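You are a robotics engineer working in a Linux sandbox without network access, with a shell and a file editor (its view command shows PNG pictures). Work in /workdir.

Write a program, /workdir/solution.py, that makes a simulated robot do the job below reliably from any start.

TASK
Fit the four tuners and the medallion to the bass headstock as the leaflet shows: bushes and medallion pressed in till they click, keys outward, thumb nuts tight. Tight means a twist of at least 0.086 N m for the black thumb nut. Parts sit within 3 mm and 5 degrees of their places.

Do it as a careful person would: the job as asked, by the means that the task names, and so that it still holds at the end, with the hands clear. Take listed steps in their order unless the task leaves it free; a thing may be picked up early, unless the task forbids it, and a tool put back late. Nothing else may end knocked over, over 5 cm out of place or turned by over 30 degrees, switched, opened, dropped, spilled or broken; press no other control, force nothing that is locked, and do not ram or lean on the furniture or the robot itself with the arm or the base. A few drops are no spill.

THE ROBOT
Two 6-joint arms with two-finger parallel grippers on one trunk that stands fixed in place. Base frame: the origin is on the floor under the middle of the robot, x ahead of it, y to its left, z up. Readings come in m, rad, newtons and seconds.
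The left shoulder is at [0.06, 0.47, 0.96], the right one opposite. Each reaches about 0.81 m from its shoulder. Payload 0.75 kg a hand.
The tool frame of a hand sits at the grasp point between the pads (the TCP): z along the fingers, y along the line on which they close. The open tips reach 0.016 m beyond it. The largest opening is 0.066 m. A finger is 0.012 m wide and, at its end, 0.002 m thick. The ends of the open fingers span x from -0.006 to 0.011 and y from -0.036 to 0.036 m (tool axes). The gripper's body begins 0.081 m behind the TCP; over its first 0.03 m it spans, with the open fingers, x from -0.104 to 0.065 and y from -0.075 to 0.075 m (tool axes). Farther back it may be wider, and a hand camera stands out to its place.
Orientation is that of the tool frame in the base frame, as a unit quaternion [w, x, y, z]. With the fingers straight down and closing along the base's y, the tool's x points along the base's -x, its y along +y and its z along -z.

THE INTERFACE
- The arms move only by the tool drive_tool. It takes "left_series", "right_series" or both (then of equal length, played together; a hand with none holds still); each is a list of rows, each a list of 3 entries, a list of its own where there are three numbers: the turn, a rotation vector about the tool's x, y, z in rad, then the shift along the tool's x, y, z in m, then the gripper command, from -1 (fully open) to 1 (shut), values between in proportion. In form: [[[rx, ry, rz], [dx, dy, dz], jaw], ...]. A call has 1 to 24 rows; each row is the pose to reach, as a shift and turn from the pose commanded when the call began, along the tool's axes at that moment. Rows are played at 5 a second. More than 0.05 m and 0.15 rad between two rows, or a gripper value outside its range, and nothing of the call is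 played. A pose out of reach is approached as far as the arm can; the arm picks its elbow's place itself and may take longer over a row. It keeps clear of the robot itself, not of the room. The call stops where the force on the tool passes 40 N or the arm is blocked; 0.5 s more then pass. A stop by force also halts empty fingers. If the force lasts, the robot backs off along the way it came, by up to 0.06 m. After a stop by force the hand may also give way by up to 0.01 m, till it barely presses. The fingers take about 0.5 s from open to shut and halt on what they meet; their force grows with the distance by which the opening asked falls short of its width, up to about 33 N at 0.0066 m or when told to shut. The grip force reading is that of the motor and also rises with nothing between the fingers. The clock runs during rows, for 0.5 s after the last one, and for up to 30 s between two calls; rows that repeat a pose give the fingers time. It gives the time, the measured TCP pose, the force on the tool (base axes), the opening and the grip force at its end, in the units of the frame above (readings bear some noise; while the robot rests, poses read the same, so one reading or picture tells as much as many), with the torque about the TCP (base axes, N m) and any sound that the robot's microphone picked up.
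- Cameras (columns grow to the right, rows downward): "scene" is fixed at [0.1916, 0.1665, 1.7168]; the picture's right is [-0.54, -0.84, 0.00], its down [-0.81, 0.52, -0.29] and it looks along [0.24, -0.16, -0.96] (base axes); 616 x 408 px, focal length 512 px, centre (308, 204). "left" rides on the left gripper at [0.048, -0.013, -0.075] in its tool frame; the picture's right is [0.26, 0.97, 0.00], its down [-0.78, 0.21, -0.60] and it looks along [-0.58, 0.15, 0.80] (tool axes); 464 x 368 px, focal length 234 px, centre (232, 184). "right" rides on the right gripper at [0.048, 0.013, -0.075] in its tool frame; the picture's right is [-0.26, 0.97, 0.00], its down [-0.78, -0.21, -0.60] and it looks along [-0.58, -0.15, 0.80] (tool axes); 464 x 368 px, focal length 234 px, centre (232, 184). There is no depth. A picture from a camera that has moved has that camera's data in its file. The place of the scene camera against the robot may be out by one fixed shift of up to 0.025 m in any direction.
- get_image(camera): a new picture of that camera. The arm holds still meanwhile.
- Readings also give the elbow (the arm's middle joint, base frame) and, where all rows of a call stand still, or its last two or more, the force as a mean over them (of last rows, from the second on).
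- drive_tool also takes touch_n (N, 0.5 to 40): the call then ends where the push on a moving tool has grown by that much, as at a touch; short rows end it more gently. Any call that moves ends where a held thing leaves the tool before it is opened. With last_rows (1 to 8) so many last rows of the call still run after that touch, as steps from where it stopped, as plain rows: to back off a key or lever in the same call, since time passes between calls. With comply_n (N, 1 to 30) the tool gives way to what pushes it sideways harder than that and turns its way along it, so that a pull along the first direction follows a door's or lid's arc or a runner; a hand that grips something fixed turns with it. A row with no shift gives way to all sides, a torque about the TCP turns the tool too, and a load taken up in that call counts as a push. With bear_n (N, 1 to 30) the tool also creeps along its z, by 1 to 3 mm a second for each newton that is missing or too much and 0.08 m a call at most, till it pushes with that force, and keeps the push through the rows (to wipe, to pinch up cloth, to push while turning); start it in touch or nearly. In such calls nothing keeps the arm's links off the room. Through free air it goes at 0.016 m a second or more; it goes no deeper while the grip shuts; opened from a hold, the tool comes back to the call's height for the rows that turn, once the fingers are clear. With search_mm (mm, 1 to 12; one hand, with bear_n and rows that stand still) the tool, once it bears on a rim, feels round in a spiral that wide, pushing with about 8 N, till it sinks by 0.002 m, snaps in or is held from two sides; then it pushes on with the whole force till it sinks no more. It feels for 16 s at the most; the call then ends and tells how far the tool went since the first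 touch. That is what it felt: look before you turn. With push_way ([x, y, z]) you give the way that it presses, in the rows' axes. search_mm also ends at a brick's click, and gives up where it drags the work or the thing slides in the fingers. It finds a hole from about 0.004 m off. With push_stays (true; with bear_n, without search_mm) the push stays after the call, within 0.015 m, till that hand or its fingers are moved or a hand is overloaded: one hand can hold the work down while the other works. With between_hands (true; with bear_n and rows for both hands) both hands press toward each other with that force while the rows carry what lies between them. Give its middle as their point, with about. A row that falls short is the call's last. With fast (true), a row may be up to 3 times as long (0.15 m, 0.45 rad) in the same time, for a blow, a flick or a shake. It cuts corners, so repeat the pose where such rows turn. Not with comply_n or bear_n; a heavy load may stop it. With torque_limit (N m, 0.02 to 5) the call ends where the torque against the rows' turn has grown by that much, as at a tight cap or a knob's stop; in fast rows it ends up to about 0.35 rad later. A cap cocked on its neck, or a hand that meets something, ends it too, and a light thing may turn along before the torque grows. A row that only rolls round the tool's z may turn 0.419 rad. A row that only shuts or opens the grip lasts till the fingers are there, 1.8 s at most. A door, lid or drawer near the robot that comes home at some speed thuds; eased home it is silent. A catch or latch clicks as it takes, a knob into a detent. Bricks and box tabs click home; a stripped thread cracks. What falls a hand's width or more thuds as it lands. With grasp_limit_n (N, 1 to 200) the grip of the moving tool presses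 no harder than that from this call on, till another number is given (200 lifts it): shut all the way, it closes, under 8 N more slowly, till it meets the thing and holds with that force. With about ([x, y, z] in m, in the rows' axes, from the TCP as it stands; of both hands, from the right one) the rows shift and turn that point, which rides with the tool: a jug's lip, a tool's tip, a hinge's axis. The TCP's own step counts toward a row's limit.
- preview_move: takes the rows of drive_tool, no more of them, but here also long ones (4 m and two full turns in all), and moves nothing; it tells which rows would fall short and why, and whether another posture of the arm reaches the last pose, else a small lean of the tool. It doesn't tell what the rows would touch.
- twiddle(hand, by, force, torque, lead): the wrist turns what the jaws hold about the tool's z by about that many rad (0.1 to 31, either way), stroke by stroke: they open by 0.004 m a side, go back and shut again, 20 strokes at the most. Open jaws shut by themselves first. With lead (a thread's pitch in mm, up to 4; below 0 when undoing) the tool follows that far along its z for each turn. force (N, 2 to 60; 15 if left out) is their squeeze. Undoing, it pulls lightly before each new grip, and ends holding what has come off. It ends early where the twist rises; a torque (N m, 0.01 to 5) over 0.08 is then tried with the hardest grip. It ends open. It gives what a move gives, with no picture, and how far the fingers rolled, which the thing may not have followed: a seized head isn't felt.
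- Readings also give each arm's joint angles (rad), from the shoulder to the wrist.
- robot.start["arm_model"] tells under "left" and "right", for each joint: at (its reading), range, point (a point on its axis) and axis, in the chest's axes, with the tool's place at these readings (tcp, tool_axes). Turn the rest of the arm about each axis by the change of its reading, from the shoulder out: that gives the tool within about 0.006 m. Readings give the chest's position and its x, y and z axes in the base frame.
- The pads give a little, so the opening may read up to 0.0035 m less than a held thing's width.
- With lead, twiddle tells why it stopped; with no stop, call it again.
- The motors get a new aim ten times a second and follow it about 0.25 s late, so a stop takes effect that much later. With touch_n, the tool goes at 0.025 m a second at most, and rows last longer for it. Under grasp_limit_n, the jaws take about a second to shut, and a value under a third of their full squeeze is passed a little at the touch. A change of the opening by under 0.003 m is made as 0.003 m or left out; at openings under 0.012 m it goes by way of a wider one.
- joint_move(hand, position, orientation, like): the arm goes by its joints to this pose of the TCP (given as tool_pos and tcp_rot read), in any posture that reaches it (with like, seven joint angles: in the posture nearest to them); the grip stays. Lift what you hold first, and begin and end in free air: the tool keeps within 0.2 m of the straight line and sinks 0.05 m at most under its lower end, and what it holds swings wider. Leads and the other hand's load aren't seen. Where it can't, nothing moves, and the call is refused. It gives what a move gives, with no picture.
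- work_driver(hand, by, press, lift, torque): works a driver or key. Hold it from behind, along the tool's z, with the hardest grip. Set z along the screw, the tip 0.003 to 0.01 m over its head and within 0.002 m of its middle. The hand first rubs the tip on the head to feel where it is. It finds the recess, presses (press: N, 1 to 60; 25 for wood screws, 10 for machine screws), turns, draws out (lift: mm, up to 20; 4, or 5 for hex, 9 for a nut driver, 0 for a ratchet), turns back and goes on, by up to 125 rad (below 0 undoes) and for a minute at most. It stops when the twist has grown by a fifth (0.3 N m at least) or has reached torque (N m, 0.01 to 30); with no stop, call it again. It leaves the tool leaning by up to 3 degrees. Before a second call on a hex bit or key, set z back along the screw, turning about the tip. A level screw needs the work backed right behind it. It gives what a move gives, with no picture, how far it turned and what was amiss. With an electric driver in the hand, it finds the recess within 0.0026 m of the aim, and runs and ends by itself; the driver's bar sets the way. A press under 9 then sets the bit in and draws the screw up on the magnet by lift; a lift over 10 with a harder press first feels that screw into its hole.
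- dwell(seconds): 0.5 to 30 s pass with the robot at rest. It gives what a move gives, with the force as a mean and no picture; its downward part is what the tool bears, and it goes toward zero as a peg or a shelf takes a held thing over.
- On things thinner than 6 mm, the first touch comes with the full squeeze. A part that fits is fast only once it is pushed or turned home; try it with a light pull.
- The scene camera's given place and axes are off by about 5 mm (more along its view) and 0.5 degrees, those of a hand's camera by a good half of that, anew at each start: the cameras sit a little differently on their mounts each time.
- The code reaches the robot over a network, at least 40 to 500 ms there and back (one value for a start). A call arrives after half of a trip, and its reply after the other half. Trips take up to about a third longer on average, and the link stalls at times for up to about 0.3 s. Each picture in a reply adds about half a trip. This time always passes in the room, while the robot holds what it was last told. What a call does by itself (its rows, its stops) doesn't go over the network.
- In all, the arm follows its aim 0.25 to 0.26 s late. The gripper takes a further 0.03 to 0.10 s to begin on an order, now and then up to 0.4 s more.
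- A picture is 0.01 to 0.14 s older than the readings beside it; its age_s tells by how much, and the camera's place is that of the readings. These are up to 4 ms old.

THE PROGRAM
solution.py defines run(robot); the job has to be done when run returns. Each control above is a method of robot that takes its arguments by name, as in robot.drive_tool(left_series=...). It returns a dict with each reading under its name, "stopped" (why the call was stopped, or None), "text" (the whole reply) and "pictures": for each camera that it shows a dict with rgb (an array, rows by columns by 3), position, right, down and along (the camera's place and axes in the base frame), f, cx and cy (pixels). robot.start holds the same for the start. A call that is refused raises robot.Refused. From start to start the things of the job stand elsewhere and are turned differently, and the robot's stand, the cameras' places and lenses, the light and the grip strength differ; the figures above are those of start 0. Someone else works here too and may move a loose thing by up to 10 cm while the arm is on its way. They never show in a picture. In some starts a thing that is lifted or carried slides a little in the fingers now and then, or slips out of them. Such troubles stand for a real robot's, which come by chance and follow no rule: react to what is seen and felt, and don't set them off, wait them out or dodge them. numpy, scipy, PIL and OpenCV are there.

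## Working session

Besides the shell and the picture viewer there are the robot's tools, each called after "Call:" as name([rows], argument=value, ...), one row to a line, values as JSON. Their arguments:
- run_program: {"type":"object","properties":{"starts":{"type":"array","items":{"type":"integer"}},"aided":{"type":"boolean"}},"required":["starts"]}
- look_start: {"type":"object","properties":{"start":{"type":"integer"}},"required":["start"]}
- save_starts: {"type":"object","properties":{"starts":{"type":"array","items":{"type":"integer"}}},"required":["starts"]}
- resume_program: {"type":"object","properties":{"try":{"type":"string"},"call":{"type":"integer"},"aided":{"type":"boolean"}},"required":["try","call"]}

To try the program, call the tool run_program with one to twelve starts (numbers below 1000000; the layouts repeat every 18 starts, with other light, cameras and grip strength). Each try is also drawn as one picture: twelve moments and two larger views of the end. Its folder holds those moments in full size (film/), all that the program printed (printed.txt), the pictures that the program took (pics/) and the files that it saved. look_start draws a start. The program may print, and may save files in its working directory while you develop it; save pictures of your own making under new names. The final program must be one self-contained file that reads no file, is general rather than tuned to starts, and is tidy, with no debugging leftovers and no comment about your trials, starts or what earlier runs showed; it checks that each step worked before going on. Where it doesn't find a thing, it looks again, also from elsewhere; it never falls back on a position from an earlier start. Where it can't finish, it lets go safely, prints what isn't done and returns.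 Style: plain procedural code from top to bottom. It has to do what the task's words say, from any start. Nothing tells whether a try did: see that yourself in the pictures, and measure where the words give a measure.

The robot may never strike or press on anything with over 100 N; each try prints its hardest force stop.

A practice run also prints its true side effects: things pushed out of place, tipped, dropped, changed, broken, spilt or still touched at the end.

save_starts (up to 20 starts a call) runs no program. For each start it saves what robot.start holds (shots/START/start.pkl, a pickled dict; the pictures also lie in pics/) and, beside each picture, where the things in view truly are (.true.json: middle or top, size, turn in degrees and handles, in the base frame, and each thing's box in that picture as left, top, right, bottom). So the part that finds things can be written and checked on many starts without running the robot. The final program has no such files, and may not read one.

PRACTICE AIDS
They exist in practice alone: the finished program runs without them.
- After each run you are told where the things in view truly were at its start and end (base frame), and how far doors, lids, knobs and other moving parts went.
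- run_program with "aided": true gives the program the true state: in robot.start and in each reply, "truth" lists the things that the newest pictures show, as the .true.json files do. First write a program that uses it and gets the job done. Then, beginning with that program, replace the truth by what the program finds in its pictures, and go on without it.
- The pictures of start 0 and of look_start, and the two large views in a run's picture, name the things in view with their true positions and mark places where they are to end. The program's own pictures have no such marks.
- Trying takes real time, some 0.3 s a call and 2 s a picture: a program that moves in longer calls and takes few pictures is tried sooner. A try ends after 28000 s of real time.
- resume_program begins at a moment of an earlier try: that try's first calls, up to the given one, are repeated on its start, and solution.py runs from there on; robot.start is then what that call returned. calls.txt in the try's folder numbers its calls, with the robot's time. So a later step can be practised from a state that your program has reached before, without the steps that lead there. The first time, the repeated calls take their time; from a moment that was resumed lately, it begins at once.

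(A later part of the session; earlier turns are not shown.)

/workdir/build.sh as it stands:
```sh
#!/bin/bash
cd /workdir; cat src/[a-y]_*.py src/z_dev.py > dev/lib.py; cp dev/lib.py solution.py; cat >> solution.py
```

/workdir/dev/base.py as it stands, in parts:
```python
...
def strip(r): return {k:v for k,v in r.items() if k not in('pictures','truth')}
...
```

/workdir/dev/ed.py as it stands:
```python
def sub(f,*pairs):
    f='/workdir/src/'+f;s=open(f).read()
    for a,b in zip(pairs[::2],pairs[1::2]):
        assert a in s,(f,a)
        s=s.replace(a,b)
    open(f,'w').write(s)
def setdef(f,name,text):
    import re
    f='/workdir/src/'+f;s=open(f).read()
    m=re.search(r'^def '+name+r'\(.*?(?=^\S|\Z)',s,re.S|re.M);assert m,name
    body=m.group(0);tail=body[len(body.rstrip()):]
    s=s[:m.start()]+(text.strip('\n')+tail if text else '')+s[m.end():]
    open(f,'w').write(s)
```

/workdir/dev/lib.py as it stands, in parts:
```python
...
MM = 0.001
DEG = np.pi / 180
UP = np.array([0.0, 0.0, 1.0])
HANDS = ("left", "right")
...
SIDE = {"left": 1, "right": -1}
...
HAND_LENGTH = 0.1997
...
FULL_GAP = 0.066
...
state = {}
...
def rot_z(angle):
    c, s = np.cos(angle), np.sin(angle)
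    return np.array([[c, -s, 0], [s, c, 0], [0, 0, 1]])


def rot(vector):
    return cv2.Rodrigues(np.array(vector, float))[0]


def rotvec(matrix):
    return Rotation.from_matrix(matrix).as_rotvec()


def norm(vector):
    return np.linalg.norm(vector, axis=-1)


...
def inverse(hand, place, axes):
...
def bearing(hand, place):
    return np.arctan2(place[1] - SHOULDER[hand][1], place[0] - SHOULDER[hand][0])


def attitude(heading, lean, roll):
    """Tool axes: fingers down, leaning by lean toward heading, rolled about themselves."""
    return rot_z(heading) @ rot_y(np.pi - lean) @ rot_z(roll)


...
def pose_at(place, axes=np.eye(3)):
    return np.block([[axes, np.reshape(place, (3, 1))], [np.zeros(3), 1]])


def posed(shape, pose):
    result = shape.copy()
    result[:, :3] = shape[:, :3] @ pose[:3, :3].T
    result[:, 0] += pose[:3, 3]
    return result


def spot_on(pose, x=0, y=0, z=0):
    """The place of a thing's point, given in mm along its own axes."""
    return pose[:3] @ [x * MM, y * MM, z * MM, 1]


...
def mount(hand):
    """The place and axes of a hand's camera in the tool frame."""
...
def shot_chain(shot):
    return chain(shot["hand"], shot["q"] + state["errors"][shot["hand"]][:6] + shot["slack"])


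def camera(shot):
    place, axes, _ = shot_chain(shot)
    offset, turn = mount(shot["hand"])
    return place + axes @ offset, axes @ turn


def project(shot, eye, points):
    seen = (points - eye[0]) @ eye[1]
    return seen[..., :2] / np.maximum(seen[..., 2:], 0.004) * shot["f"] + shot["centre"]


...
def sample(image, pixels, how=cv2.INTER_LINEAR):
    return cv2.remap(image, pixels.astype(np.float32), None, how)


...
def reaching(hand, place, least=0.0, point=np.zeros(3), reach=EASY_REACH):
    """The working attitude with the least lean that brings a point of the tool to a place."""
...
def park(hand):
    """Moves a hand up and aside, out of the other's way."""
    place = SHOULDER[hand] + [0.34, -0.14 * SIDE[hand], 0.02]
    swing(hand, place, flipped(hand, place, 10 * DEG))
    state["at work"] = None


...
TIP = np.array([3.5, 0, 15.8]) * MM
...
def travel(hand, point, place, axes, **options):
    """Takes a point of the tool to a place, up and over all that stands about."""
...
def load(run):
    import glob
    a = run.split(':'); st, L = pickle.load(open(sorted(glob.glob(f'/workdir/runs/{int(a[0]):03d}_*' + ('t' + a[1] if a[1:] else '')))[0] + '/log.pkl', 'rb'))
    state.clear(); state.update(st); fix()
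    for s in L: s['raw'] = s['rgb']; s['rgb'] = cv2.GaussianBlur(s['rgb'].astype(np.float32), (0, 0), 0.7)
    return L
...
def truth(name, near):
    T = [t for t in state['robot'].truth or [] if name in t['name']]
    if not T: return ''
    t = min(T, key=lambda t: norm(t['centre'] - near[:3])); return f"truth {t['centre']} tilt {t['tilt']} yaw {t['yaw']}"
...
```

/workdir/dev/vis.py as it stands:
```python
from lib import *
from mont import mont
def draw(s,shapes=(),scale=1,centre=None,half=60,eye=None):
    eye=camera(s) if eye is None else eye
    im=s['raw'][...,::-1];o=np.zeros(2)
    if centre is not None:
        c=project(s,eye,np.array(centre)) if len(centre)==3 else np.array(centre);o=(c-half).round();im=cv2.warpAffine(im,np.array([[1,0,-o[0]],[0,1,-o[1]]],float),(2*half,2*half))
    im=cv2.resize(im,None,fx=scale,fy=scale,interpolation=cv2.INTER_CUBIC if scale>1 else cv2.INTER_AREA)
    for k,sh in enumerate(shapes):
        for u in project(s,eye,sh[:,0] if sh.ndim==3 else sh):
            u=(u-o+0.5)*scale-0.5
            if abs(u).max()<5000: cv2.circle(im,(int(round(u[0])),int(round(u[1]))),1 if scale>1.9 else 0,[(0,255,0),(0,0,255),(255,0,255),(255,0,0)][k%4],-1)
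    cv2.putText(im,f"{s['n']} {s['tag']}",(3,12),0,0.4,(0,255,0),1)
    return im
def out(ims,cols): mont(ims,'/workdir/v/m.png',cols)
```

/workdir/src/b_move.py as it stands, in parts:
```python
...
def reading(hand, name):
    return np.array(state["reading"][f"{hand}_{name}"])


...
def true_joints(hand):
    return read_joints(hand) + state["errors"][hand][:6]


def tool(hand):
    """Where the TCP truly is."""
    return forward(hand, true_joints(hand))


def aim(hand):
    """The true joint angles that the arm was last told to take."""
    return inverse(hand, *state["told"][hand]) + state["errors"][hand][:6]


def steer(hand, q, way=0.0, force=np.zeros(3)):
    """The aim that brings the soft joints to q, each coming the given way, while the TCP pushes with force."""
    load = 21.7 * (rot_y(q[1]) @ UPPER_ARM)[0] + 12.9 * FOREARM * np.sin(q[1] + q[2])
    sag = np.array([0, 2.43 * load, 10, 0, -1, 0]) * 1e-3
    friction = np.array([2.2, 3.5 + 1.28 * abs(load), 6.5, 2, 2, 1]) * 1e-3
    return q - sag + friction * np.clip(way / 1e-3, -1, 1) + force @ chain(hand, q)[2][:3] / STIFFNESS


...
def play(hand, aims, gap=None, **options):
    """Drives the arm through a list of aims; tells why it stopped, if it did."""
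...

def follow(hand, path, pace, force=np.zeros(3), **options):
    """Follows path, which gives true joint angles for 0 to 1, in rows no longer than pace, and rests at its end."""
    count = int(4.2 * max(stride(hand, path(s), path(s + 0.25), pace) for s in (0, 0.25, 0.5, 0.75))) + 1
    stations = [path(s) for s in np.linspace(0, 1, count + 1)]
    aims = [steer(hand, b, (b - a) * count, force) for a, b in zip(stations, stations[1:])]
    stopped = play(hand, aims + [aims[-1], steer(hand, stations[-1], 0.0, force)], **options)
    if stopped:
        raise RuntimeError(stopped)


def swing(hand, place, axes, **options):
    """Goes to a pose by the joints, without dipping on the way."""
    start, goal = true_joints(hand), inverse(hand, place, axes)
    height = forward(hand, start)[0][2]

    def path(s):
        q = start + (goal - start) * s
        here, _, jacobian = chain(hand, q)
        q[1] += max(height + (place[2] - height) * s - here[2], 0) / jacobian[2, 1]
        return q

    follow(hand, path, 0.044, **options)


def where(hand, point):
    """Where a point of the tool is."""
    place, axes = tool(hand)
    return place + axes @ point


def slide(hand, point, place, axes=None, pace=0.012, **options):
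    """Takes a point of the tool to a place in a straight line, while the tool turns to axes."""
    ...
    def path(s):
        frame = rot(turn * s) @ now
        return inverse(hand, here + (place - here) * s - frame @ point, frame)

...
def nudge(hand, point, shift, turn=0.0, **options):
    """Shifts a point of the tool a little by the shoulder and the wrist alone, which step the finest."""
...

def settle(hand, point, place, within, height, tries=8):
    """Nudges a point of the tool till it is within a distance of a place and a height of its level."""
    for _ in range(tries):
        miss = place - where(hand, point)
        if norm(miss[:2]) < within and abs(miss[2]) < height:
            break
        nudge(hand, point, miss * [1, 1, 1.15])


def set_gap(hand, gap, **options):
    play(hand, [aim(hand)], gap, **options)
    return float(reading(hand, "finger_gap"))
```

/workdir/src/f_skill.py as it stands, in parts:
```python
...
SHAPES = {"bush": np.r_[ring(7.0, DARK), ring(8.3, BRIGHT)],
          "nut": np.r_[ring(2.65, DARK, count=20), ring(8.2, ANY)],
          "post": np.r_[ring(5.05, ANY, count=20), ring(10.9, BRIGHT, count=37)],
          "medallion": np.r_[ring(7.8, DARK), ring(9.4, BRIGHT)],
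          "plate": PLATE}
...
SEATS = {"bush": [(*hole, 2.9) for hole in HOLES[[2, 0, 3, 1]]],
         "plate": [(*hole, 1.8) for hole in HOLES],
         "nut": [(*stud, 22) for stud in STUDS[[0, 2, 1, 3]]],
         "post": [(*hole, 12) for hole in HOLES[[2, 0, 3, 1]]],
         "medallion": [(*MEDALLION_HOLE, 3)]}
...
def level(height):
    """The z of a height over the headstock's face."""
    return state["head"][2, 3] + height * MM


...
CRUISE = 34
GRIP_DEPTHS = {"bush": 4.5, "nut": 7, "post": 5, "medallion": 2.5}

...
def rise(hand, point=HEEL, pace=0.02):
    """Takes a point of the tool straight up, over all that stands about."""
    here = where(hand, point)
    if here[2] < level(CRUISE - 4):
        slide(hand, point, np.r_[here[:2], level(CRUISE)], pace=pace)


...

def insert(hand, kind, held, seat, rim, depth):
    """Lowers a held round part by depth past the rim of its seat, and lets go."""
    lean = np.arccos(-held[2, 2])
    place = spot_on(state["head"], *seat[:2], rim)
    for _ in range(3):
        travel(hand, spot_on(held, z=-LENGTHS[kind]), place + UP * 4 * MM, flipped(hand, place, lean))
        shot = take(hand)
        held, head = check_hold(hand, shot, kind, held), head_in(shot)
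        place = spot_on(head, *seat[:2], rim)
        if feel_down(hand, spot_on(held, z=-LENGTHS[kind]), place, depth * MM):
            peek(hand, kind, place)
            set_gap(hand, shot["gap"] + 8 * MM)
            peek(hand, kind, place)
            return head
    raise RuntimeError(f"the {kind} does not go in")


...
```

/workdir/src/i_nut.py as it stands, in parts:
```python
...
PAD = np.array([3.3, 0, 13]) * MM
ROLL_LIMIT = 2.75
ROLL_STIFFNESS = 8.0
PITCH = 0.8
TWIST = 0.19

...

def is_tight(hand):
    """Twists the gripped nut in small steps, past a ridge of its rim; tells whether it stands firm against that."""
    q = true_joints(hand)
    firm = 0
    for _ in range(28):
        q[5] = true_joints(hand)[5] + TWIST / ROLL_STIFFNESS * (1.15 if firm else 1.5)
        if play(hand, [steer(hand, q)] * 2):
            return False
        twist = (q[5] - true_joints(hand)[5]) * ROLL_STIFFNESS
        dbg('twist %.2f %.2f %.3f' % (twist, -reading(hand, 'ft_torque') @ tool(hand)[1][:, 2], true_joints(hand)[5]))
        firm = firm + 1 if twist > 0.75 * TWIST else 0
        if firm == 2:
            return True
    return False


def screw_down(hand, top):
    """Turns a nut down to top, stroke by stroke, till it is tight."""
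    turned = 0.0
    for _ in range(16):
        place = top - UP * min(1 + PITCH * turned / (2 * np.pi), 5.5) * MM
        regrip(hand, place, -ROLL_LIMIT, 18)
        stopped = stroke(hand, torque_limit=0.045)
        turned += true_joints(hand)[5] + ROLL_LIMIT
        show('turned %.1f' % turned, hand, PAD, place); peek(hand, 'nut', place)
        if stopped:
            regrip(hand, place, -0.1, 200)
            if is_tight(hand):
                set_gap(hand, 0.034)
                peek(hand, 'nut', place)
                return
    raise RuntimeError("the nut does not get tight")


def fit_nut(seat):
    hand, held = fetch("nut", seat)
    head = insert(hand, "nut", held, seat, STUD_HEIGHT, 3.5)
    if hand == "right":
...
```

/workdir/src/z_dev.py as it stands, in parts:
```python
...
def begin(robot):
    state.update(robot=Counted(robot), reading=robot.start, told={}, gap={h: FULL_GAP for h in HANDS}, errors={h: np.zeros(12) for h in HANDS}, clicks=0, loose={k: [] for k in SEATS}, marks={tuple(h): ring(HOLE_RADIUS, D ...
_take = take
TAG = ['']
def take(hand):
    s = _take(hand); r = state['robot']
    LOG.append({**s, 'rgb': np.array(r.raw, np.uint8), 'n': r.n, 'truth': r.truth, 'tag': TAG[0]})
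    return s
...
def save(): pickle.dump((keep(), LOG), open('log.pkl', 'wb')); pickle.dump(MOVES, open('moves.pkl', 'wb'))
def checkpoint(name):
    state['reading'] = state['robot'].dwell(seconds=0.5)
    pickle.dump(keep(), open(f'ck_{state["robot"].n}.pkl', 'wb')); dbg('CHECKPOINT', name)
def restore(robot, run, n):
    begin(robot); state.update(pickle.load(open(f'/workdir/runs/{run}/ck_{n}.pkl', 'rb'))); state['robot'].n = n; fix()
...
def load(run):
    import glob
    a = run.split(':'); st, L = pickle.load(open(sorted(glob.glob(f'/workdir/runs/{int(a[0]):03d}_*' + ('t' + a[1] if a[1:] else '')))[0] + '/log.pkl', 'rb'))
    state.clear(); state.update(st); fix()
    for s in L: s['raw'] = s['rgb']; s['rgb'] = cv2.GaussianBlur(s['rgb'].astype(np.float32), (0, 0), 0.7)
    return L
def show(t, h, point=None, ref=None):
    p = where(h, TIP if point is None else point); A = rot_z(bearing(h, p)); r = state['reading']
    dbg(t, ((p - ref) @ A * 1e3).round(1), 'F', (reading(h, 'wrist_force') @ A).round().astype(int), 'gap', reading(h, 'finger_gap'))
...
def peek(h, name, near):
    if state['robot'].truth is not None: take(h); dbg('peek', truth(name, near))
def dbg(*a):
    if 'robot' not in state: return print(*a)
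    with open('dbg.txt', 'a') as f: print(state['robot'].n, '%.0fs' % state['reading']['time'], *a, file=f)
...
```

```bash
cd /workdir && python - <<'E'
import sys; sys.path.insert(0,'dev')
from ed import *
sub('b_move.py','''    sag = np.array([0, 2.43 * load, 10, 0, -1, 0]) * 1e-3
    friction = np.array([2.2, 3.5 +''','''    sag = np.array([0, 2.43 * load, 10, 0, -1, 0]) * 1e-3 + state["drift"][hand]
    friction = np.array([2.2, 4.3 +''',
'''def follow(hand, path, pace, force=np.zeros(3), **options):
    """Follows path, which gives true joint angles for 0 to 1, in rows no longer than pace, and rests at its end."""''',
'''def follow(hand, path, pace, learning=0.0, **options):
    """Follows path, which gives true joint angles for 0 to 1, in rows no longer than pace, and rests at its end.

    In free air, the share learning of what the joints miss goes into later aims.
    """''',
'(b - a) * count, force)','(b - a) * count)','steer(hand, stations[-1], 0.0, force)','steer(hand, stations[-1])',
'''        raise RuntimeError(stopped)''','''        raise RuntimeError(stopped)
    state["drift"][hand] += learning * np.clip(true_joints(hand) - stations[-1], -0.006, 0.006)''',
'follow(hand, path, 0.044, **options)','follow(hand, path, 0.044, 0.15, **options)')
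setdef('b_move.py','settle','''
def settle(hand, point, place, within, height, tries=8):
    """Nudges a point of the tool till it is about within a distance of a place and a height of its level."""
    for leeway in np.linspace(1, 1.7, tries):
        miss = place - where(hand, point)
        if norm(miss[:2]) < within * leeway and abs(miss[2]) < height * leeway:
            break
        nudge(hand, point, miss, learning=0.25)
''')
setdef('i_nut.py','stroke','''
def stroke(hand, angle):
    """Rolls the hand about the line from the wrist to the pads; tells whether the twist stopped it."""
    centre, axes = where(hand, PAD), tool(hand)[1]
    line_of_roll = (PAD + UP * HAND_LENGTH) / norm(PAD + UP * HAND_LENGTH)
    frames = [axes @ rot(line_of_roll * part) for part in np.linspace(0, angle, int(angle / 0.135) + 2)]
    aims = [steer(hand, inverse(hand, centre - frame @ PAD, frame), 0, -2 * UP) for frame in frames]
    return play(hand, aims, torque_limit=0.025 + 0.12 * np.arccos(-axes[2, 2]))
''')
setdef('i_nut.py','regrip','''
def regrip(hand, place, roll, squeeze, heading=0.0):
    """Opens the fingers, rolls the hand and shuts them again on the nut, as upright as the reach allows."""
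    set_gap(hand, 0.034)
    play(hand, [np.r_[aim(hand)[:5], roll]])
    lean = np.arccos(-reaching(hand, place, 8 * DEG, PAD, 0.585)[2, 2])
    slide(hand, PAD, place, attitude(bearing(hand, place) + heading, lean, roll))
    settle(hand, PAD, place, 0.7 * MM, 1 * MM)
    if set_gap(hand, 0, grasp_limit_n=squeeze) < 12 * MM:
        raise RuntimeError("the nut is not on its stud")
    show('regrip lean %.0f' % (lean / DEG), hand, PAD, place)
''')
setdef('i_nut.py','is_tight','''
def is_tight(hand, place):
    """Twists a nut about its own axis in small steps; tells whether it stands firm against that."""
    regrip(hand, place, 0.0, 200, 0.25)
    centre, axes = where(hand, PAD), tool(hand)[1]
    firm = 0
    for _ in range(20):
        turned = rotvec(axes @ tool(hand)[1].T)[2]
        frame = rot_z(-turned - TWIST / ROLL_STIFFNESS * (1.15 if firm else 1.5)) @ axes
        q = inverse(hand, centre - frame @ PAD, frame)
        if play(hand, [steer(hand, q, (q - true_joints(hand)) * np.eye(6)[0])] * 2):
            return False
        twist = (q[5] - true_joints(hand)[5]) * ROLL_STIFFNESS
        dbg('twist %.2f %.2f %.3f' % (twist, -reading(hand, 'ft_torque')[2], turned))
        firm = firm + 1 if twist > 0.7 * TWIST else 0
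        if firm == 2:
            return True
    return False
''')
setdef('i_nut.py','screw_down','''
def screw_down(hand, top):
    """Turns a nut down to top, stroke by stroke, till it is tight.

    The first stroke starts with both pads level, so that the nut meets its thread straight.
    """
    turned = 0.0
    for _ in range(20):
        angle = np.clip(THREAD - turned, 1.25, 2 * ROLL_LIMIT) if turned else ROLL_LIMIT + 0.25
        roll = -angle / 2 if turned else -0.25
        place = top - UP * (0.7 + 4.8 * min(turned / THREAD, 1)) * MM
        regrip(hand, place, roll, 14)
        stopped = stroke(hand, angle)
        turned += true_joints(hand)[5] - roll
        show('turned %.1f' % turned, hand, PAD, place); peek(hand, 'nut', place)
        if (turned > THREAD - 0.3 or stopped and turned > THREAD / 2) and is_tight(hand, place):
            set_gap(hand, 0.034)
            peek(hand, 'nut', place)
            return
    raise RuntimeError("the nut does not get tight")
''')
sub('i_nut.py','PITCH = 0.8\nTWIST = 0.19','THREAD = 37.0\nTWIST = 0.2')
sub('f_skill.py','''def insert(''','''def side_view(hand, target):
    """A shot of what a hand holds, taken by the other hand along the line on which the fingers close."""
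    other = HANDS[hand == "left"]
    fingers = tool(hand)[1][:, 2]
    axes = attitude(np.arctan2(fingers[1], fingers[0]) + SIDE[hand] * np.pi / 2, 62 * DEG, np.pi)
    offset, view = mount(other)
    swing(other, target - axes @ (offset + view @ [0, -0.37, 0.93] * 0.2), axes, gap=FULL_GAP)
    show('side', other, offset + view @ [0, -0.37, 0.93] * 0.2, target); dbg(true_joints(other))
    return take(other)


def insert(''','''        place = spot_on(head, *seat[:2], rim)
        if feel''','''        place = spot_on(head, *seat[:2], rim)
        if kind in ("post", "medallion"):
            side_view(hand, place + UP * 0.02); park(HANDS[hand == "left"]); state["at work"] = hand
        if feel''','"medallion": 2.5}','"medallion": 3.5}','"post": 5, "medallion": 3','"post": 6, "medallion": 3')
sub('z_dev.py','clicks=0,','clicks=0, drift={h: np.zeros(6) for h in HANDS},','state.clear(); state.update(st)','state.clear(); state["drift"] = {h: np.zeros(6) for h in HANDS}; state.update(st)')
E
cat > dev/x.py <<'E'
def run(robot):
    restore(robot,'034_start2',666)
    try:
        for kind,fit in(('nut',fit_nut),('medallion',fit_medallion),('post',fit_post)):
            for s in SEATS[kind][2*(kind=='nut'):]:
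                checkpoint(kind);TAG[0]=kind
                try: fit(s)
                except RuntimeError as e:
                    dbg('FAIL',e);h=state['at work'];set_gap(h,0.03);rise(h)
                state['marks'][s[:2]]=posed(SHAPES[kind],pose_at(np.array(s)*MM))
    finally: save()
E
./build.sh < dev/x.py
cat > dev/d.py <<'E'
import sys,re,glob
a=sys.argv[1].split(':');lo=int(sys.argv[2]) if sys.argv[2:] else 0;hi=int(sys.argv[3]) if sys.argv[3:] else 1e9
last=None;out=[]
for l in open(f'/workdir/runs/{int(a[0]):03d}_start{a[1]}/dbg.txt'):
    l=re.sub(r'\s+',' ',l).replace('[ ','[').replace(' ]',']').replace('; the commanded pose is now the measured one','').replace('-0. ','0 ').replace('-0.]','0]').replace('. ',' ').replace('.]',']').replace(' 0 0 0 0]',']').replace('truth ','').strip()
    w=l.split()
    if not lo<=int(w[0])<=hi or w[2]=='regrip': continue
    k=w[2]
    if k=='peck': t=re.search(r'\[.*?\]',l).group(0).strip('[]').split()[2]
    elif k=='twist': t=w[3][1:]+'/'+w[4][1:]
    elif k=='turned': t=w[3]
    elif k=='press': t=w[3]+re.search(r'\[.*?\]',l).group(0)
    elif k=='peek' and last=='turned': k='turned';t='(z%s t%s y%s)'%(w[5][3:-1],w[7],w[9]) if w[3:] else ''
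    elif k=='STOP' and 'torque grew' in l: k='turned';t='STOP'
    else: out.append(l);last=None;continue
    if k==last: out[-1]+=' '+t
    else: out.append(f'{w[0]} {w[1]} {k} {t}')
    last=k
print('\n'.join(out))
E
```

```text
(no output)
```

Call:
resume_program(try="034_start2", call=666, aided=true)

```text
start 2: the program ran to its end; ended at 2278 s after 573 calls; force stops 0; side effects: none; picture: runs/035_start2/film.png
truly, at the start (base frame, m): tuner plate middle [0.46, 0.117, 0.746], turned -120.0 degrees; geared string post middle [0.441, -0.069, 0.769], turned -90.0 degrees; tuner plate middle [0.453, 0.282, 0.746], turned -59.0 degrees; geared string post middle [0.441, -0.123, 0.769], turned -90.0 degrees; tuner plate middle [0.574, 0.203, 0.746], turned -89.0 degrees; geared string post middle [0.441, -0.177, 0.769], turned -90.0 degrees; tuner plate middle [0.614, 0.334, 0.746], turned -62.0 degrees; geared string post middle [0.441, -0.231, 0.769], turned -90.0 degrees; brass bush middle [0.361, 0.18, 0.757], turned -90.0 degrees; black thumb nut middle [0.361, -0.07, 0.766], turned -90.0 degrees; brass bush middle [0.354, 0.115, 0.757], turned -93.0 degrees; black thumb nut middle [0.361, -0.12, 0.766], turned -90.0 degrees; brass bush middle [0.361, 0.08, 0.757], turned -90.0 degrees; black thumb nut middle [0.361, -0.17, 0.766], turned -90.0 degrees; brass bush middle [0.361, 0.03, 0.757], turned -90.0 degrees; black thumb nut middle [0.361, -0.22, 0.766], turned -90.0 degrees
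truly, at the end (base frame, m): tuner plate middle [0.578, 0.017, 0.79], turned 90.0 degrees; geared string post middle [0.512, 0.108, 0.772], turned -71.0 degrees; tuner plate middle [0.578, 0.088, 0.79], turned 90.0 degrees; geared string post middle [0.541, 0.1, 0.798], turned -102.0 degrees; tuner plate middle [0.488, 0.038, 0.79], turned -89.0 degrees; geared string post middle [0.512, 0.038, 0.772], turned -81.0 degrees; tuner plate middle [0.488, 0.108, 0.79], turned -89.0 degrees; geared string post middle [0.554, 0.018, 0.772], turned -74.0 degrees; black thumb nut middle [0.554, 0.111, 0.796], turned -63.0 degrees; brass bush middle [0.554, 0.088, 0.78], turned -85.0 degrees; black thumb nut middle [0.512, 0.085, 0.796], turned -65.0 degrees; black thumb nut middle [0.554, 0.041, 0.796], turned -83.0 degrees; brass bush middle [0.554, 0.018, 0.781], turned -79.0 degrees; black thumb nut middle [0.512, 0.015, 0.796], turned -87.0 degrees; round blue medallion middle [0.533, -0.024, 0.783], turned -104.0 degrees; tuner leaflet middle [0.728, 0.058, 0.873], turned -90.0 degrees
```

```bash
cd /workdir && python dev/d.py 35:2
```

```text
667 1183s CHECKPOINT nut
671 1193s FETCH nut right lean 43
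674 1197s sight [0.8 0.3] 0.73
679 1206s at [-0.2 0.4 0.3] F [-1 1 -2] gap 0.0339
681 1207s hold [0.8 0] 0.66 tilt 0.0 gap 0.0163 [0.362, -0.17, 0.767] tilt 1 yaw -90.0
682 1210s held [2.7 -0.9 61.7] F [2 0 -2] gap 0.0163
685 1215s hold [0.1 0.1 0 0.1 0 2.1] 0.72 tilt 2.0 gap 0.0162 [0.555, 0.039, 0.81] tilt 1 yaw -87.0
685 1215s head [0.5 -0.4 0 0 0 0.1]
686 1217s peck 1.6 -1.7 -3.9
689 1220s peek [0.554, 0.041, 0.803] tilt 2 yaw -87.0
691 1222s peek [0.554, 0.041, 0.801] tilt 0 yaw -88.0
695 1230s head [-0.1 -0.9 0.2 0 0 0]
704 1250s turned 3.0 (z01 t0 y88.0) 8.5 (z t0 y125.0) 14.0 (z99 t0 y161.0) 19.5 (z99 t0 y-163.0) 25.0 (z98 t0 y-127.0) 30.5 (z97 t0 y-92.0) 36.1 (z97 t0 y-55.0) 37.3 (z96 t0 y-81.0)
767 1405s twist .16/0.11 .12/0.11 .07/0.08 .15/0.13 .17/0.14
773 1411s peek [0.554, 0.041, 0.796] tilt 0 yaw -83.0
775 1414s CHECKPOINT nut
779 1423s FETCH nut right lean 27
782 1427s sight [0.5 0.7] 0.92
785 1432s at [-0.6 -0.3 0.2] F [0 1 -1] gap 0.0338
787 1434s hold [0.7 -0.3] 0.92 tilt 0.0 gap 0.0162 [0.362, -0.22, 0.767] tilt 0 yaw -90.0
788 1437s held [-0.1 -1.3 61.2] F [2 0 -2] gap 0.0162
791 1442s hold [0.1 0] 0.72 tilt 0.2 gap 0.0162 [0.511, 0.014, 0.809] tilt 0 yaw -81.0
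791 1442s head [0.4 -0.1 0 0 0 0.1]
792 1444s peck 3.2 0.9 -1.8 -3.2 -3.4 -2.4 -3.4 -2.8 -3.3 -1.5 -2.9 -3.3 -2.4 -2.9 -3.4 -3.3 -3.4 -3.4 -3.4 -3.5 -1.1 -2 -2.2 -3.1 -3 -3.2 -1.1 -1.1 -0.2 -2.6 -3.1 -3 -3.1 -3.3 -3.1 -3.2
829 1496s hold [0 -0.1] 0.8 tilt 0.1 gap 0.0162 [0.512, 0.014, 0.807] tilt 2 yaw -81.0
829 1496s head [0.5 -0.3 0 0 0 0.1]
830 1498s peck 2.4 0.8 -0.6 -1.3 -3.5 -3.6
836 1506s peek [0.512, 0.015, 0.801] tilt 0 yaw -81.0
838 1508s peek [0.512, 0.015, 0.801] tilt 0 yaw -81.0
842 1516s head [-0.4 -0.6 0 0 0 -0.1]
850 1534s turned 3.0 (z01 t0 y121.0) 8.5 (z t0 y157.0) 14.0 (z99 t0 y-167.0) 19.5 (z99 t0 y-131.0) 25.0 (z98 t0 y-93.0) 30.5 (z97 t0 y-59.0) 36.0 (z97 t0 y-21.0) 37.3 (z96 t0 y-76.0)
916 1700s twist .10/0.07 .08/0.05 .08/0.03 .04/0.00 .14/0.04 .11/0.07 .14/0.06 .10/0.05 .14/0.08 .14/0.09 .09/0.07 .09/0.10 .14/0.08 .12/0.08 .08/0.10 .17/0.12 .21/0.14
934 1722s peek [0.512, 0.015, 0.796] tilt 0 yaw -87.0
936 1725s CHECKPOINT medallion
940 1735s FETCH medallion right lean 23
944 1740s sight [-0.1 0.3] 1.0
948 1747s at [-0.3 0.2 -0.3] F [1 -1 -1] gap 0.0338
950 1748s hold [0.1 -0.5] 0.81 tilt 0.0 gap 0.0182 [0.361, -0.02, 0.757] tilt 0 yaw -90.0
951 1752s held [0.2 -1.2 66] F [5 0 -1] gap 0.0182
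954 1756s hold [-0.1 -0.1] 0.67 tilt 0.5 gap 0.0182 [0.532, -0.026, 0.793] tilt 1 yaw -103.0
954 1756s head [0.6 -0.4 -0.1 0 0 0.3]
957 1769s side [2 -0.1 1.9] F [0 -1 0] gap 0.0659
957 1769s [-0.97 0.6 1.77 2.17 0.46 0.7]
962 1783s peck 4.4 0.7 0.6 0.5 0.5 0.6 0.5 0 -2.3 -4.8
972 1796s peek
974 1799s peek
980 1808s over [0.4 -0.3 1] F [6 0 -1] gap 0.0
981 1809s press 1[0.8 -0.4 0.7] 6[0.6 -0.5 0.5] 12[-0.1 -0.6 -0.1]
984 1814s HEARD snap
984 1814s press 18[0 -0.5 -0.7]
986 1816s peek
988 1819s CHECKPOINT post
991 1826s FETCH post left lean 27
994 1829s sight [0 -0.2] 0.89
996 1833s at [-0.1 -0.1 -0.4] F [-6 -1 -1] gap 0.0339
998 1834s hold [0.1 0] 0.91 tilt 0.0 gap 0.0211 [0.441, -0.069, 0.769] tilt 0 yaw -90.0
999 1838s held [0.4 0.6 74.6] F [-5 0 -1] gap 0.021
1002 1842s hold [0.1 0.1] 0.76 tilt 0.3 gap 0.021 [0.513, 0.108, 0.817] tilt 0 yaw -74.0
1002 1842s head [-0.2 0.2 -0.1 0 0 -0.1]
1005 1855s side [-0.9 -0.6 -2.5] F [3 1 -2] gap 0.0659
1005 1855s [1.06 0.7 1.56 -1.96 0.42 -0.94]
1010 1869s peck 2.2 0.5 -1.6 -2.3 -4.6 -7 -7.6 -8.9 -10.4 -10.5 -10.8 -10.7 -13.5
1023 1887s peek [0.512, 0.108, 0.799] tilt 1 yaw -73.0
1025 1889s peek [0.512, 0.108, 0.772] tilt 0 yaw -72.0
1026 1891s CHECKPOINT post
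1028 1893s FETCH post left lean 43
1031 1897s sight [0 0.2] 0.93
1037 1906s at [0.4 0.5 0.7] F [0 0 -1] gap 0.0339
1039 1908s hold [0.5 0.2] 0.82 tilt 0.0 gap 0.0211 [0.441, -0.123, 0.769] tilt 1 yaw -90.0
1040 1912s held [0 1.7 71.1] F [12 1 -2] gap 0.021
1044 1917s hold [0.1 -0.1] 0.69 tilt 0.9 gap 0.0211 [0.555, 0.088, 0.817] tilt 2 yaw -69.0
1044 1917s head [-0.2 -0.1 0.1 0 0 -0.1]
1047 1930s side [0.4 0.4 -2.9] F [3 0 -1] gap 0.0659
1047 1930s [0.95 0.72 1.54 -2.12 0.32 -0.85]
1052 1945s peck 5.2 4.2 3.7 3.2 1.7 1 0 -0.2 0 -0.2 -0.1 0.1 0.1 0 0.4 0.1 0.1 0.5 -0.3 -0.2 0 -0.1 0.2 -0.2 0 -0.1 -0.2 -0.2 -0.3 -0.3 -0.2 -0.2 -0.3 -0.1 -0.3 -0.1
1089 1998s hold [-0.1 0.1 0 0 0 -0.4] 0.8 tilt 0.9 gap 0.0211 [0.555, 0.086, 0.816] tilt 8 yaw -68.0
1089 1998s head [-0.1 -0.2 -0.1 0 0 0]
1092 2010s side [0.2 1.4 -2.8] F [2 0 -1] gap 0.0659
1092 2010s [0.95 0.72 1.54 -2.12 0.32 -0.85]
1097 2025s peck 5.3 3.4 1.9 2.3 2.2 1.1 0.3 0.1 0.2 -0.2 -0.3 -0.2 0.1 0.7 0 0.4 -0.1 0.1 0 0 0.1 -0.1 0.1 0.4 -0.2 0.2 -0.2 -0.2 0.2 0.7 0 -0.1 0 0.1 -0.1 0.1
1134 2078s hold [-0.1 -0.1 0 0 0 -0.6] 0.78 tilt 0.8 gap 0.0211 [0.556, 0.085, 0.817] tilt 9 yaw -67.0
1134 2078s head [0.3 0 0.2 0 0 -0.1]
1137 2090s side [-0.9 -0.8 -1.3] F [0 0 0] gap 0.0659
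1137 2090s [0.95 0.71 1.54 -2.11 0.33 -0.85]
1142 2105s peck 4.1 0.1 -1 -0.7 -0.8 -0.6 -0.9 -0.9 -1 -0.8 0.3 -0.7 -0.8 -0.4 -0.8 -0.7 -0.6 -0.8 -0.7 -0.7 -0.7 -0.4 -0.6 -0.6 -0.5 -0.6 -0.6 -0.6 -0.6 -0.5 -0.6 -0.6 -0.5 -0.8 -0.7 -0.8
1177 2156s FAIL the post does not go in
1179 2160s CHECKPOINT post
1182 2165s FETCH post right lean 32
1185 2169s sight [-0.1 0.4] 0.91
1187 2173s at [-0.5 -0.2 -0.8] F [-1 0 -1] gap 0.0339
1189 2174s hold [0.1 -0.1] 0.78 tilt 0.0 gap 0.0211 [0.441, -0.177, 0.769] tilt 0 yaw -90.0
1190 2178s held [-0.3 0.4 73.7] F [0 0 0] gap 0.0211
1193 2182s hold [0.1 -0.1 0 0 0 0.1] 0.64 tilt 0.1 gap 0.0211 [0.511, 0.038, 0.814] tilt 0 yaw -81.0
1193 2182s head [0.2 -0.1 0.1 0 0 0]
1195 2194s side [-2.6 0.8 -0.5] F [1 0 0] gap 0.0659
1195 2194s [-0.99 0.47 2.02 2.17 0.58 0.61]
1200 2208s peck 0 -4.3 -6.7 -8.5 -11.1 -15.3
1206 2215s peek [0.512, 0.038, 0.796] tilt 1 yaw -81.0
1208 2217s peek [0.512, 0.038, 0.772] tilt 0 yaw -81.0
1210 2220s CHECKPOINT post
1212 2223s FETCH post right lean 37
1215 2227s sight [0.3 -0.3] 0.75
1217 2231s at [-0.4 -0.1 -0.7] F [2 0 -2] gap 0.0339
1219 2232s hold [0.3 0] 0.72 tilt 0.0 gap 0.0211 [0.441, -0.231, 0.769] tilt 0 yaw -90.0
1220 2236s held [-2.3 -0.9 72.2] F [-1 0 -1] gap 0.0211
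1223 2241s hold [0.1 0.1] 0.72 tilt 0.4 gap 0.021 [0.552, 0.017, 0.814] tilt 0 yaw -77.0
1223 2241s head [0.3 -0.3 0 0 0 -0.1]
1226 2253s side [-1.3 2.2 -1.7] F [3 -1 0] gap 0.0659
1226 2253s [-0.89 0.55 1.87 2.3 0.46 0.6]
1231 2268s peck 0.3 -2.2 -5.4 -9.7 -16.2
1236 2274s peek [0.554, 0.017, 0.796] tilt 1 yaw -78.0
1238 2276s peek [0.554, 0.018, 0.772] tilt 0 yaw -74.0
```

```bash
cd /workdir && cat > dev/t.py <<'E'
def run(robot):
    restore(robot,'034_start2',666);h='left'
    try:
        place=spot_on(state['head'],*SEATS['nut'][1])-UP*0.0055
        travel(h,PAD,place+UP*0.012,attitude(bearing(h,place),2*DEG,0),gap=0.034)
        slide(h,PAD,place);settle(h,PAD,place,0.5*MM,0.7*MM);set_gap(h,0,grasp_limit_n=200);show('at',h,PAD,place)
        q=true_joints(h);q0=q[5]
        for d in [-0.1]*4+[0.05]*5+[0.02]*22+[0.06]*6:
            q[5]+=d;play(h,[steer(h,q)]*2);take(h)
            print('%.0f %.2f %.2f'%((true_joints(h)[5]-q0)/DEG,(q[5]-true_joints(h)[5])*8,-reading(h,'ft_torque')[2]),reading(h,'finger_gap'),truth('nut',place)[-6:],state['reading'].get('heard') or '',end=' | ')
        set_gap(h,0.034);take(h);print(truth('nut',place))
    finally: save()
E
./build.sh < dev/t.py
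cd dev; cat > q5.py <<'E'
from vis import *
L=load('35:2');S={s['n']:s for s in L}
ims=[]
for n,seat in zip((957,1005,1047,1092,1195,1226),SEATS['medallion']+[SEATS['post'][i] for i in(0,1,1,2,3)]):
    s=S[n]
    ims.append(draw(s,[],4.5,spot_on(state['head'],*seat[:2],25),50))
ims+=[cv2.resize(draw(S[n]),(450,357)) for n in(1005,1047,1226)]
out(ims,3)
E
python q5.py
```

```text
Traceback (most recent call last):
  File "/workdir/dev/q5.py", line 5, in <module>
    s=S[n]
      ~^^^
KeyError: 957
```

Call:
resume_program(try="034_start2", call=666, aided=true)

```text
start 2: the program ran to its end; ended at 1264 s after 87 calls; force stops 0; side effects: none; picture: runs/036_start2/film.png
truly, at the start (base frame, m): tuner plate middle [0.46, 0.117, 0.746], turned -120.0 degrees; geared string post middle [0.441, -0.069, 0.769], turned -90.0 degrees; tuner plate middle [0.453, 0.282, 0.746], turned -59.0 degrees; geared string post middle [0.441, -0.123, 0.769], turned -90.0 degrees; tuner plate middle [0.574, 0.203, 0.746], turned -89.0 degrees; geared string post middle [0.441, -0.177, 0.769], turned -90.0 degrees; tuner plate middle [0.614, 0.334, 0.746], turned -62.0 degrees; geared string post middle [0.441, -0.231, 0.769], turned -90.0 degrees; brass bush middle [0.361, 0.18, 0.757], turned -90.0 degrees; black thumb nut middle [0.361, -0.07, 0.766], turned -90.0 degrees; brass bush middle [0.354, 0.115, 0.757], turned -93.0 degrees; black thumb nut middle [0.361, -0.12, 0.766], turned -90.0 degrees; brass bush middle [0.361, 0.08, 0.757], turned -90.0 degrees; black thumb nut middle [0.361, -0.17, 0.766], turned -90.0 degrees; brass bush middle [0.361, 0.03, 0.757], turned -90.0 degrees; black thumb nut middle [0.361, -0.22, 0.766], turned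 -90.0 degrees
truly, at the end (base frame, m): tuner plate middle [0.578, 0.017, 0.79], turned 90.0 degrees; geared string post middle [0.441, -0.069, 0.769], turned -90.0 degrees; tuner plate middle [0.578, 0.088, 0.79], turned 90.0 degrees; geared string post middle [0.441, -0.123, 0.769], turned -90.0 degrees; tuner plate middle [0.488, 0.038, 0.79], turned -89.0 degrees; geared string post middle [0.441, -0.177, 0.769], turned -90.0 degrees; tuner plate middle [0.488, 0.108, 0.79], turned -89.0 degrees; geared string post middle [0.441, -0.231, 0.769], turned -90.0 degrees; brass bush middle [0.512, 0.108, 0.78], turned -90.0 degrees; black thumb nut middle [0.554, 0.111, 0.796], turned -63.0 degrees; brass bush middle [0.554, 0.088, 0.78], turned -85.0 degrees; black thumb nut middle [0.512, 0.085, 0.796], turned -77.0 degrees; brass bush middle [0.512, 0.038, 0.78], turned -81.0 degrees; black thumb nut middle [0.361, -0.17, 0.766], turned -90.0 degrees; brass bush middle [0.554, 0.018, 0.781], turned -74.0 degrees; black thumb nut middle [0.361, -0.22, 0.766], turned -90.0 degrees
-5 -0.08 0.03 0.0163  -65.0  | -11 -0.13 0.18 0.0163  -65.0  | -16 -0.17 0.16 0.0163  -61.0  | -22 -0.17 0.09 0.0163  -55.0  | -21 0.10 -0.14 0.0163  -56.0  | -18 0.12 -0.11 0.0163  -58.0  | -15 0.15 -0.16 0.0163  -60.0  | -13 0.18 -0.18 0.0163  -62.0  | -10 0.19 -0.20 0.0163  -64.0  | -9 0.21 -0.22 0.0163  -65.0  | -8 0.19 -0.23 0.0163  -65.0  | -7 0.22 -0.25 0.0163  -66.0  | -5 0.19 -0.26 0.0163  -67.0  | -5 0.24 -0.27 0.0163  -68.0  | -3 0.24 -0.23 0.0163  -69.0  | -2 0.23 -0.23 0.0163  -69.0  | -1 0.24 -0.32 0.0163  -70.0  | -0 0.25 -0.27 0.0163  -71.0  | 1 0.27 -0.28 0.0163  -72.0  | 2 0.24 -0.25 0.0163  -72.0  | 3 0.25 -0.26 0.0163  -73.0  | 4 0.26 -0.30 0.0163  -73.0  | 6 0.25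 -0.29 0.0165  -74.0  | 7 0.25 -0.24 0.0165  -74.0  | 8 0.22 -0.25 0.0165  -75.0  | 9 0.21 -0.27 0.0166  -75.0  | 11 0.20 -0.22 0.0166  -75.0  | 12 0.19 -0.21 0.0166  -76.0  | 13 0.20 -0.22 0.0166  -76.0  | 14 0.16 -0.18 0.0168  -76.0  | 15 0.20 -0.18 0.0168  -77.0  | 19 0.15 -0.13 0.0168  -77.0  | 23 0.09 -0.10 0.0168  -77.0  | 26 0.08 -0.05 0.0166  -77.0  | 30 0.08 -0.06 0.0165  -77.0  | 34 0.02 -0.05 0.0163  -77.0  | 36 0.11 -0.13 0.0163  -77.0  | truth [0.512, 0.085, 0.796] tilt 0 yaw -77.0
```

View /workdir/v/m.png

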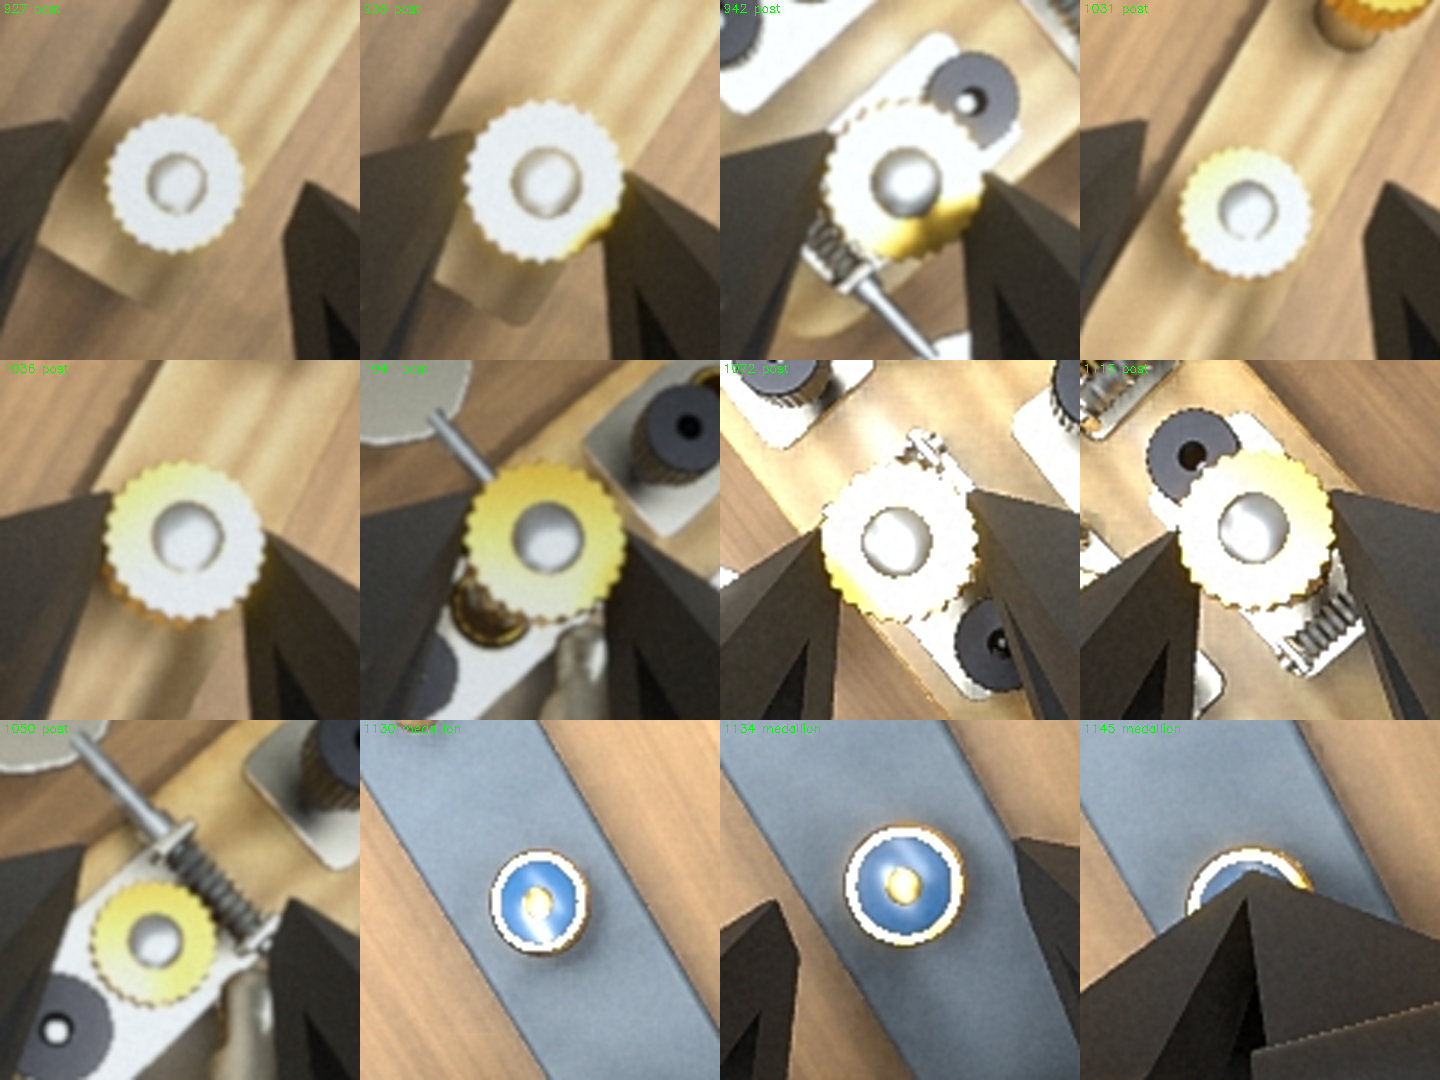

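```bash
cd /workdir/dev; sed -i 's/S\[n\]/S[n+1]/g' q5.py; python q5.py && echo ok
```

```text
ok
```

View /workdir/v/m.png

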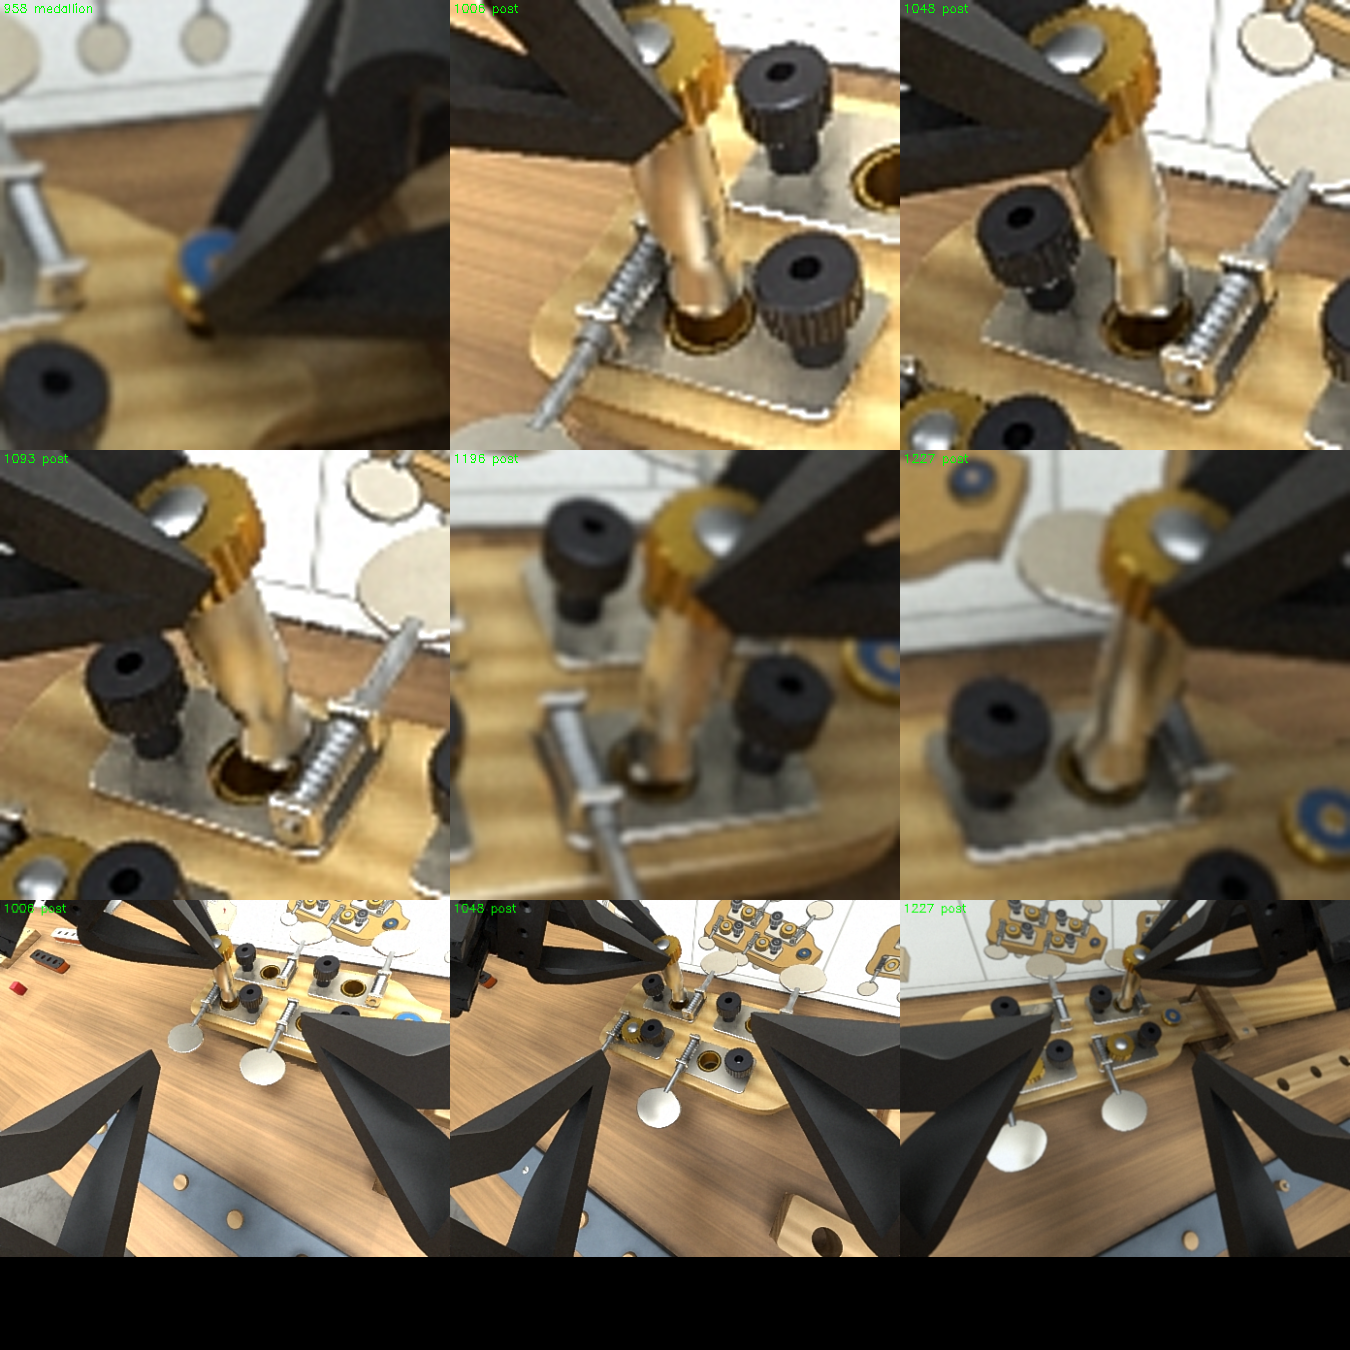

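```bash
cd /workdir/dev; cat > q7.py <<'E'
from vis import *
L=load('35:2');S={s['n']:s for s in L}
ims=[]
for n,m in((1006,1002),(1048,1044),(1093,1089),(1138,1134),(1196,1193),(1227,1223)):
    s,o=S[n],S[m];P,A,_=shot_chain(o);top=P+A@TIP+UP*0.006
    ray=top-camera(s)[0];a=np.cross(ray,UP);a/=norm(a)
    u,v=np.meshgrid(np.arange(-20,20,1/6),np.arange(-14,72,1/6))
    g=top+(u[...,None]*a-v[...,None]*UP)*MM
    im=sample(s['raw'],project(s,camera(s),g),cv2.INTER_CUBIC)[...,::-1].copy()
    for z in range(0,60,10):
        for x in(-10,-5,0,5,10): cv2.circle(im,((x+20)*6,(z+14)*6),1,(0,255,0),-1)
    ims.append(im)
out(ims,6)
E
python q7.py && echo ok
```

```text
ok
```

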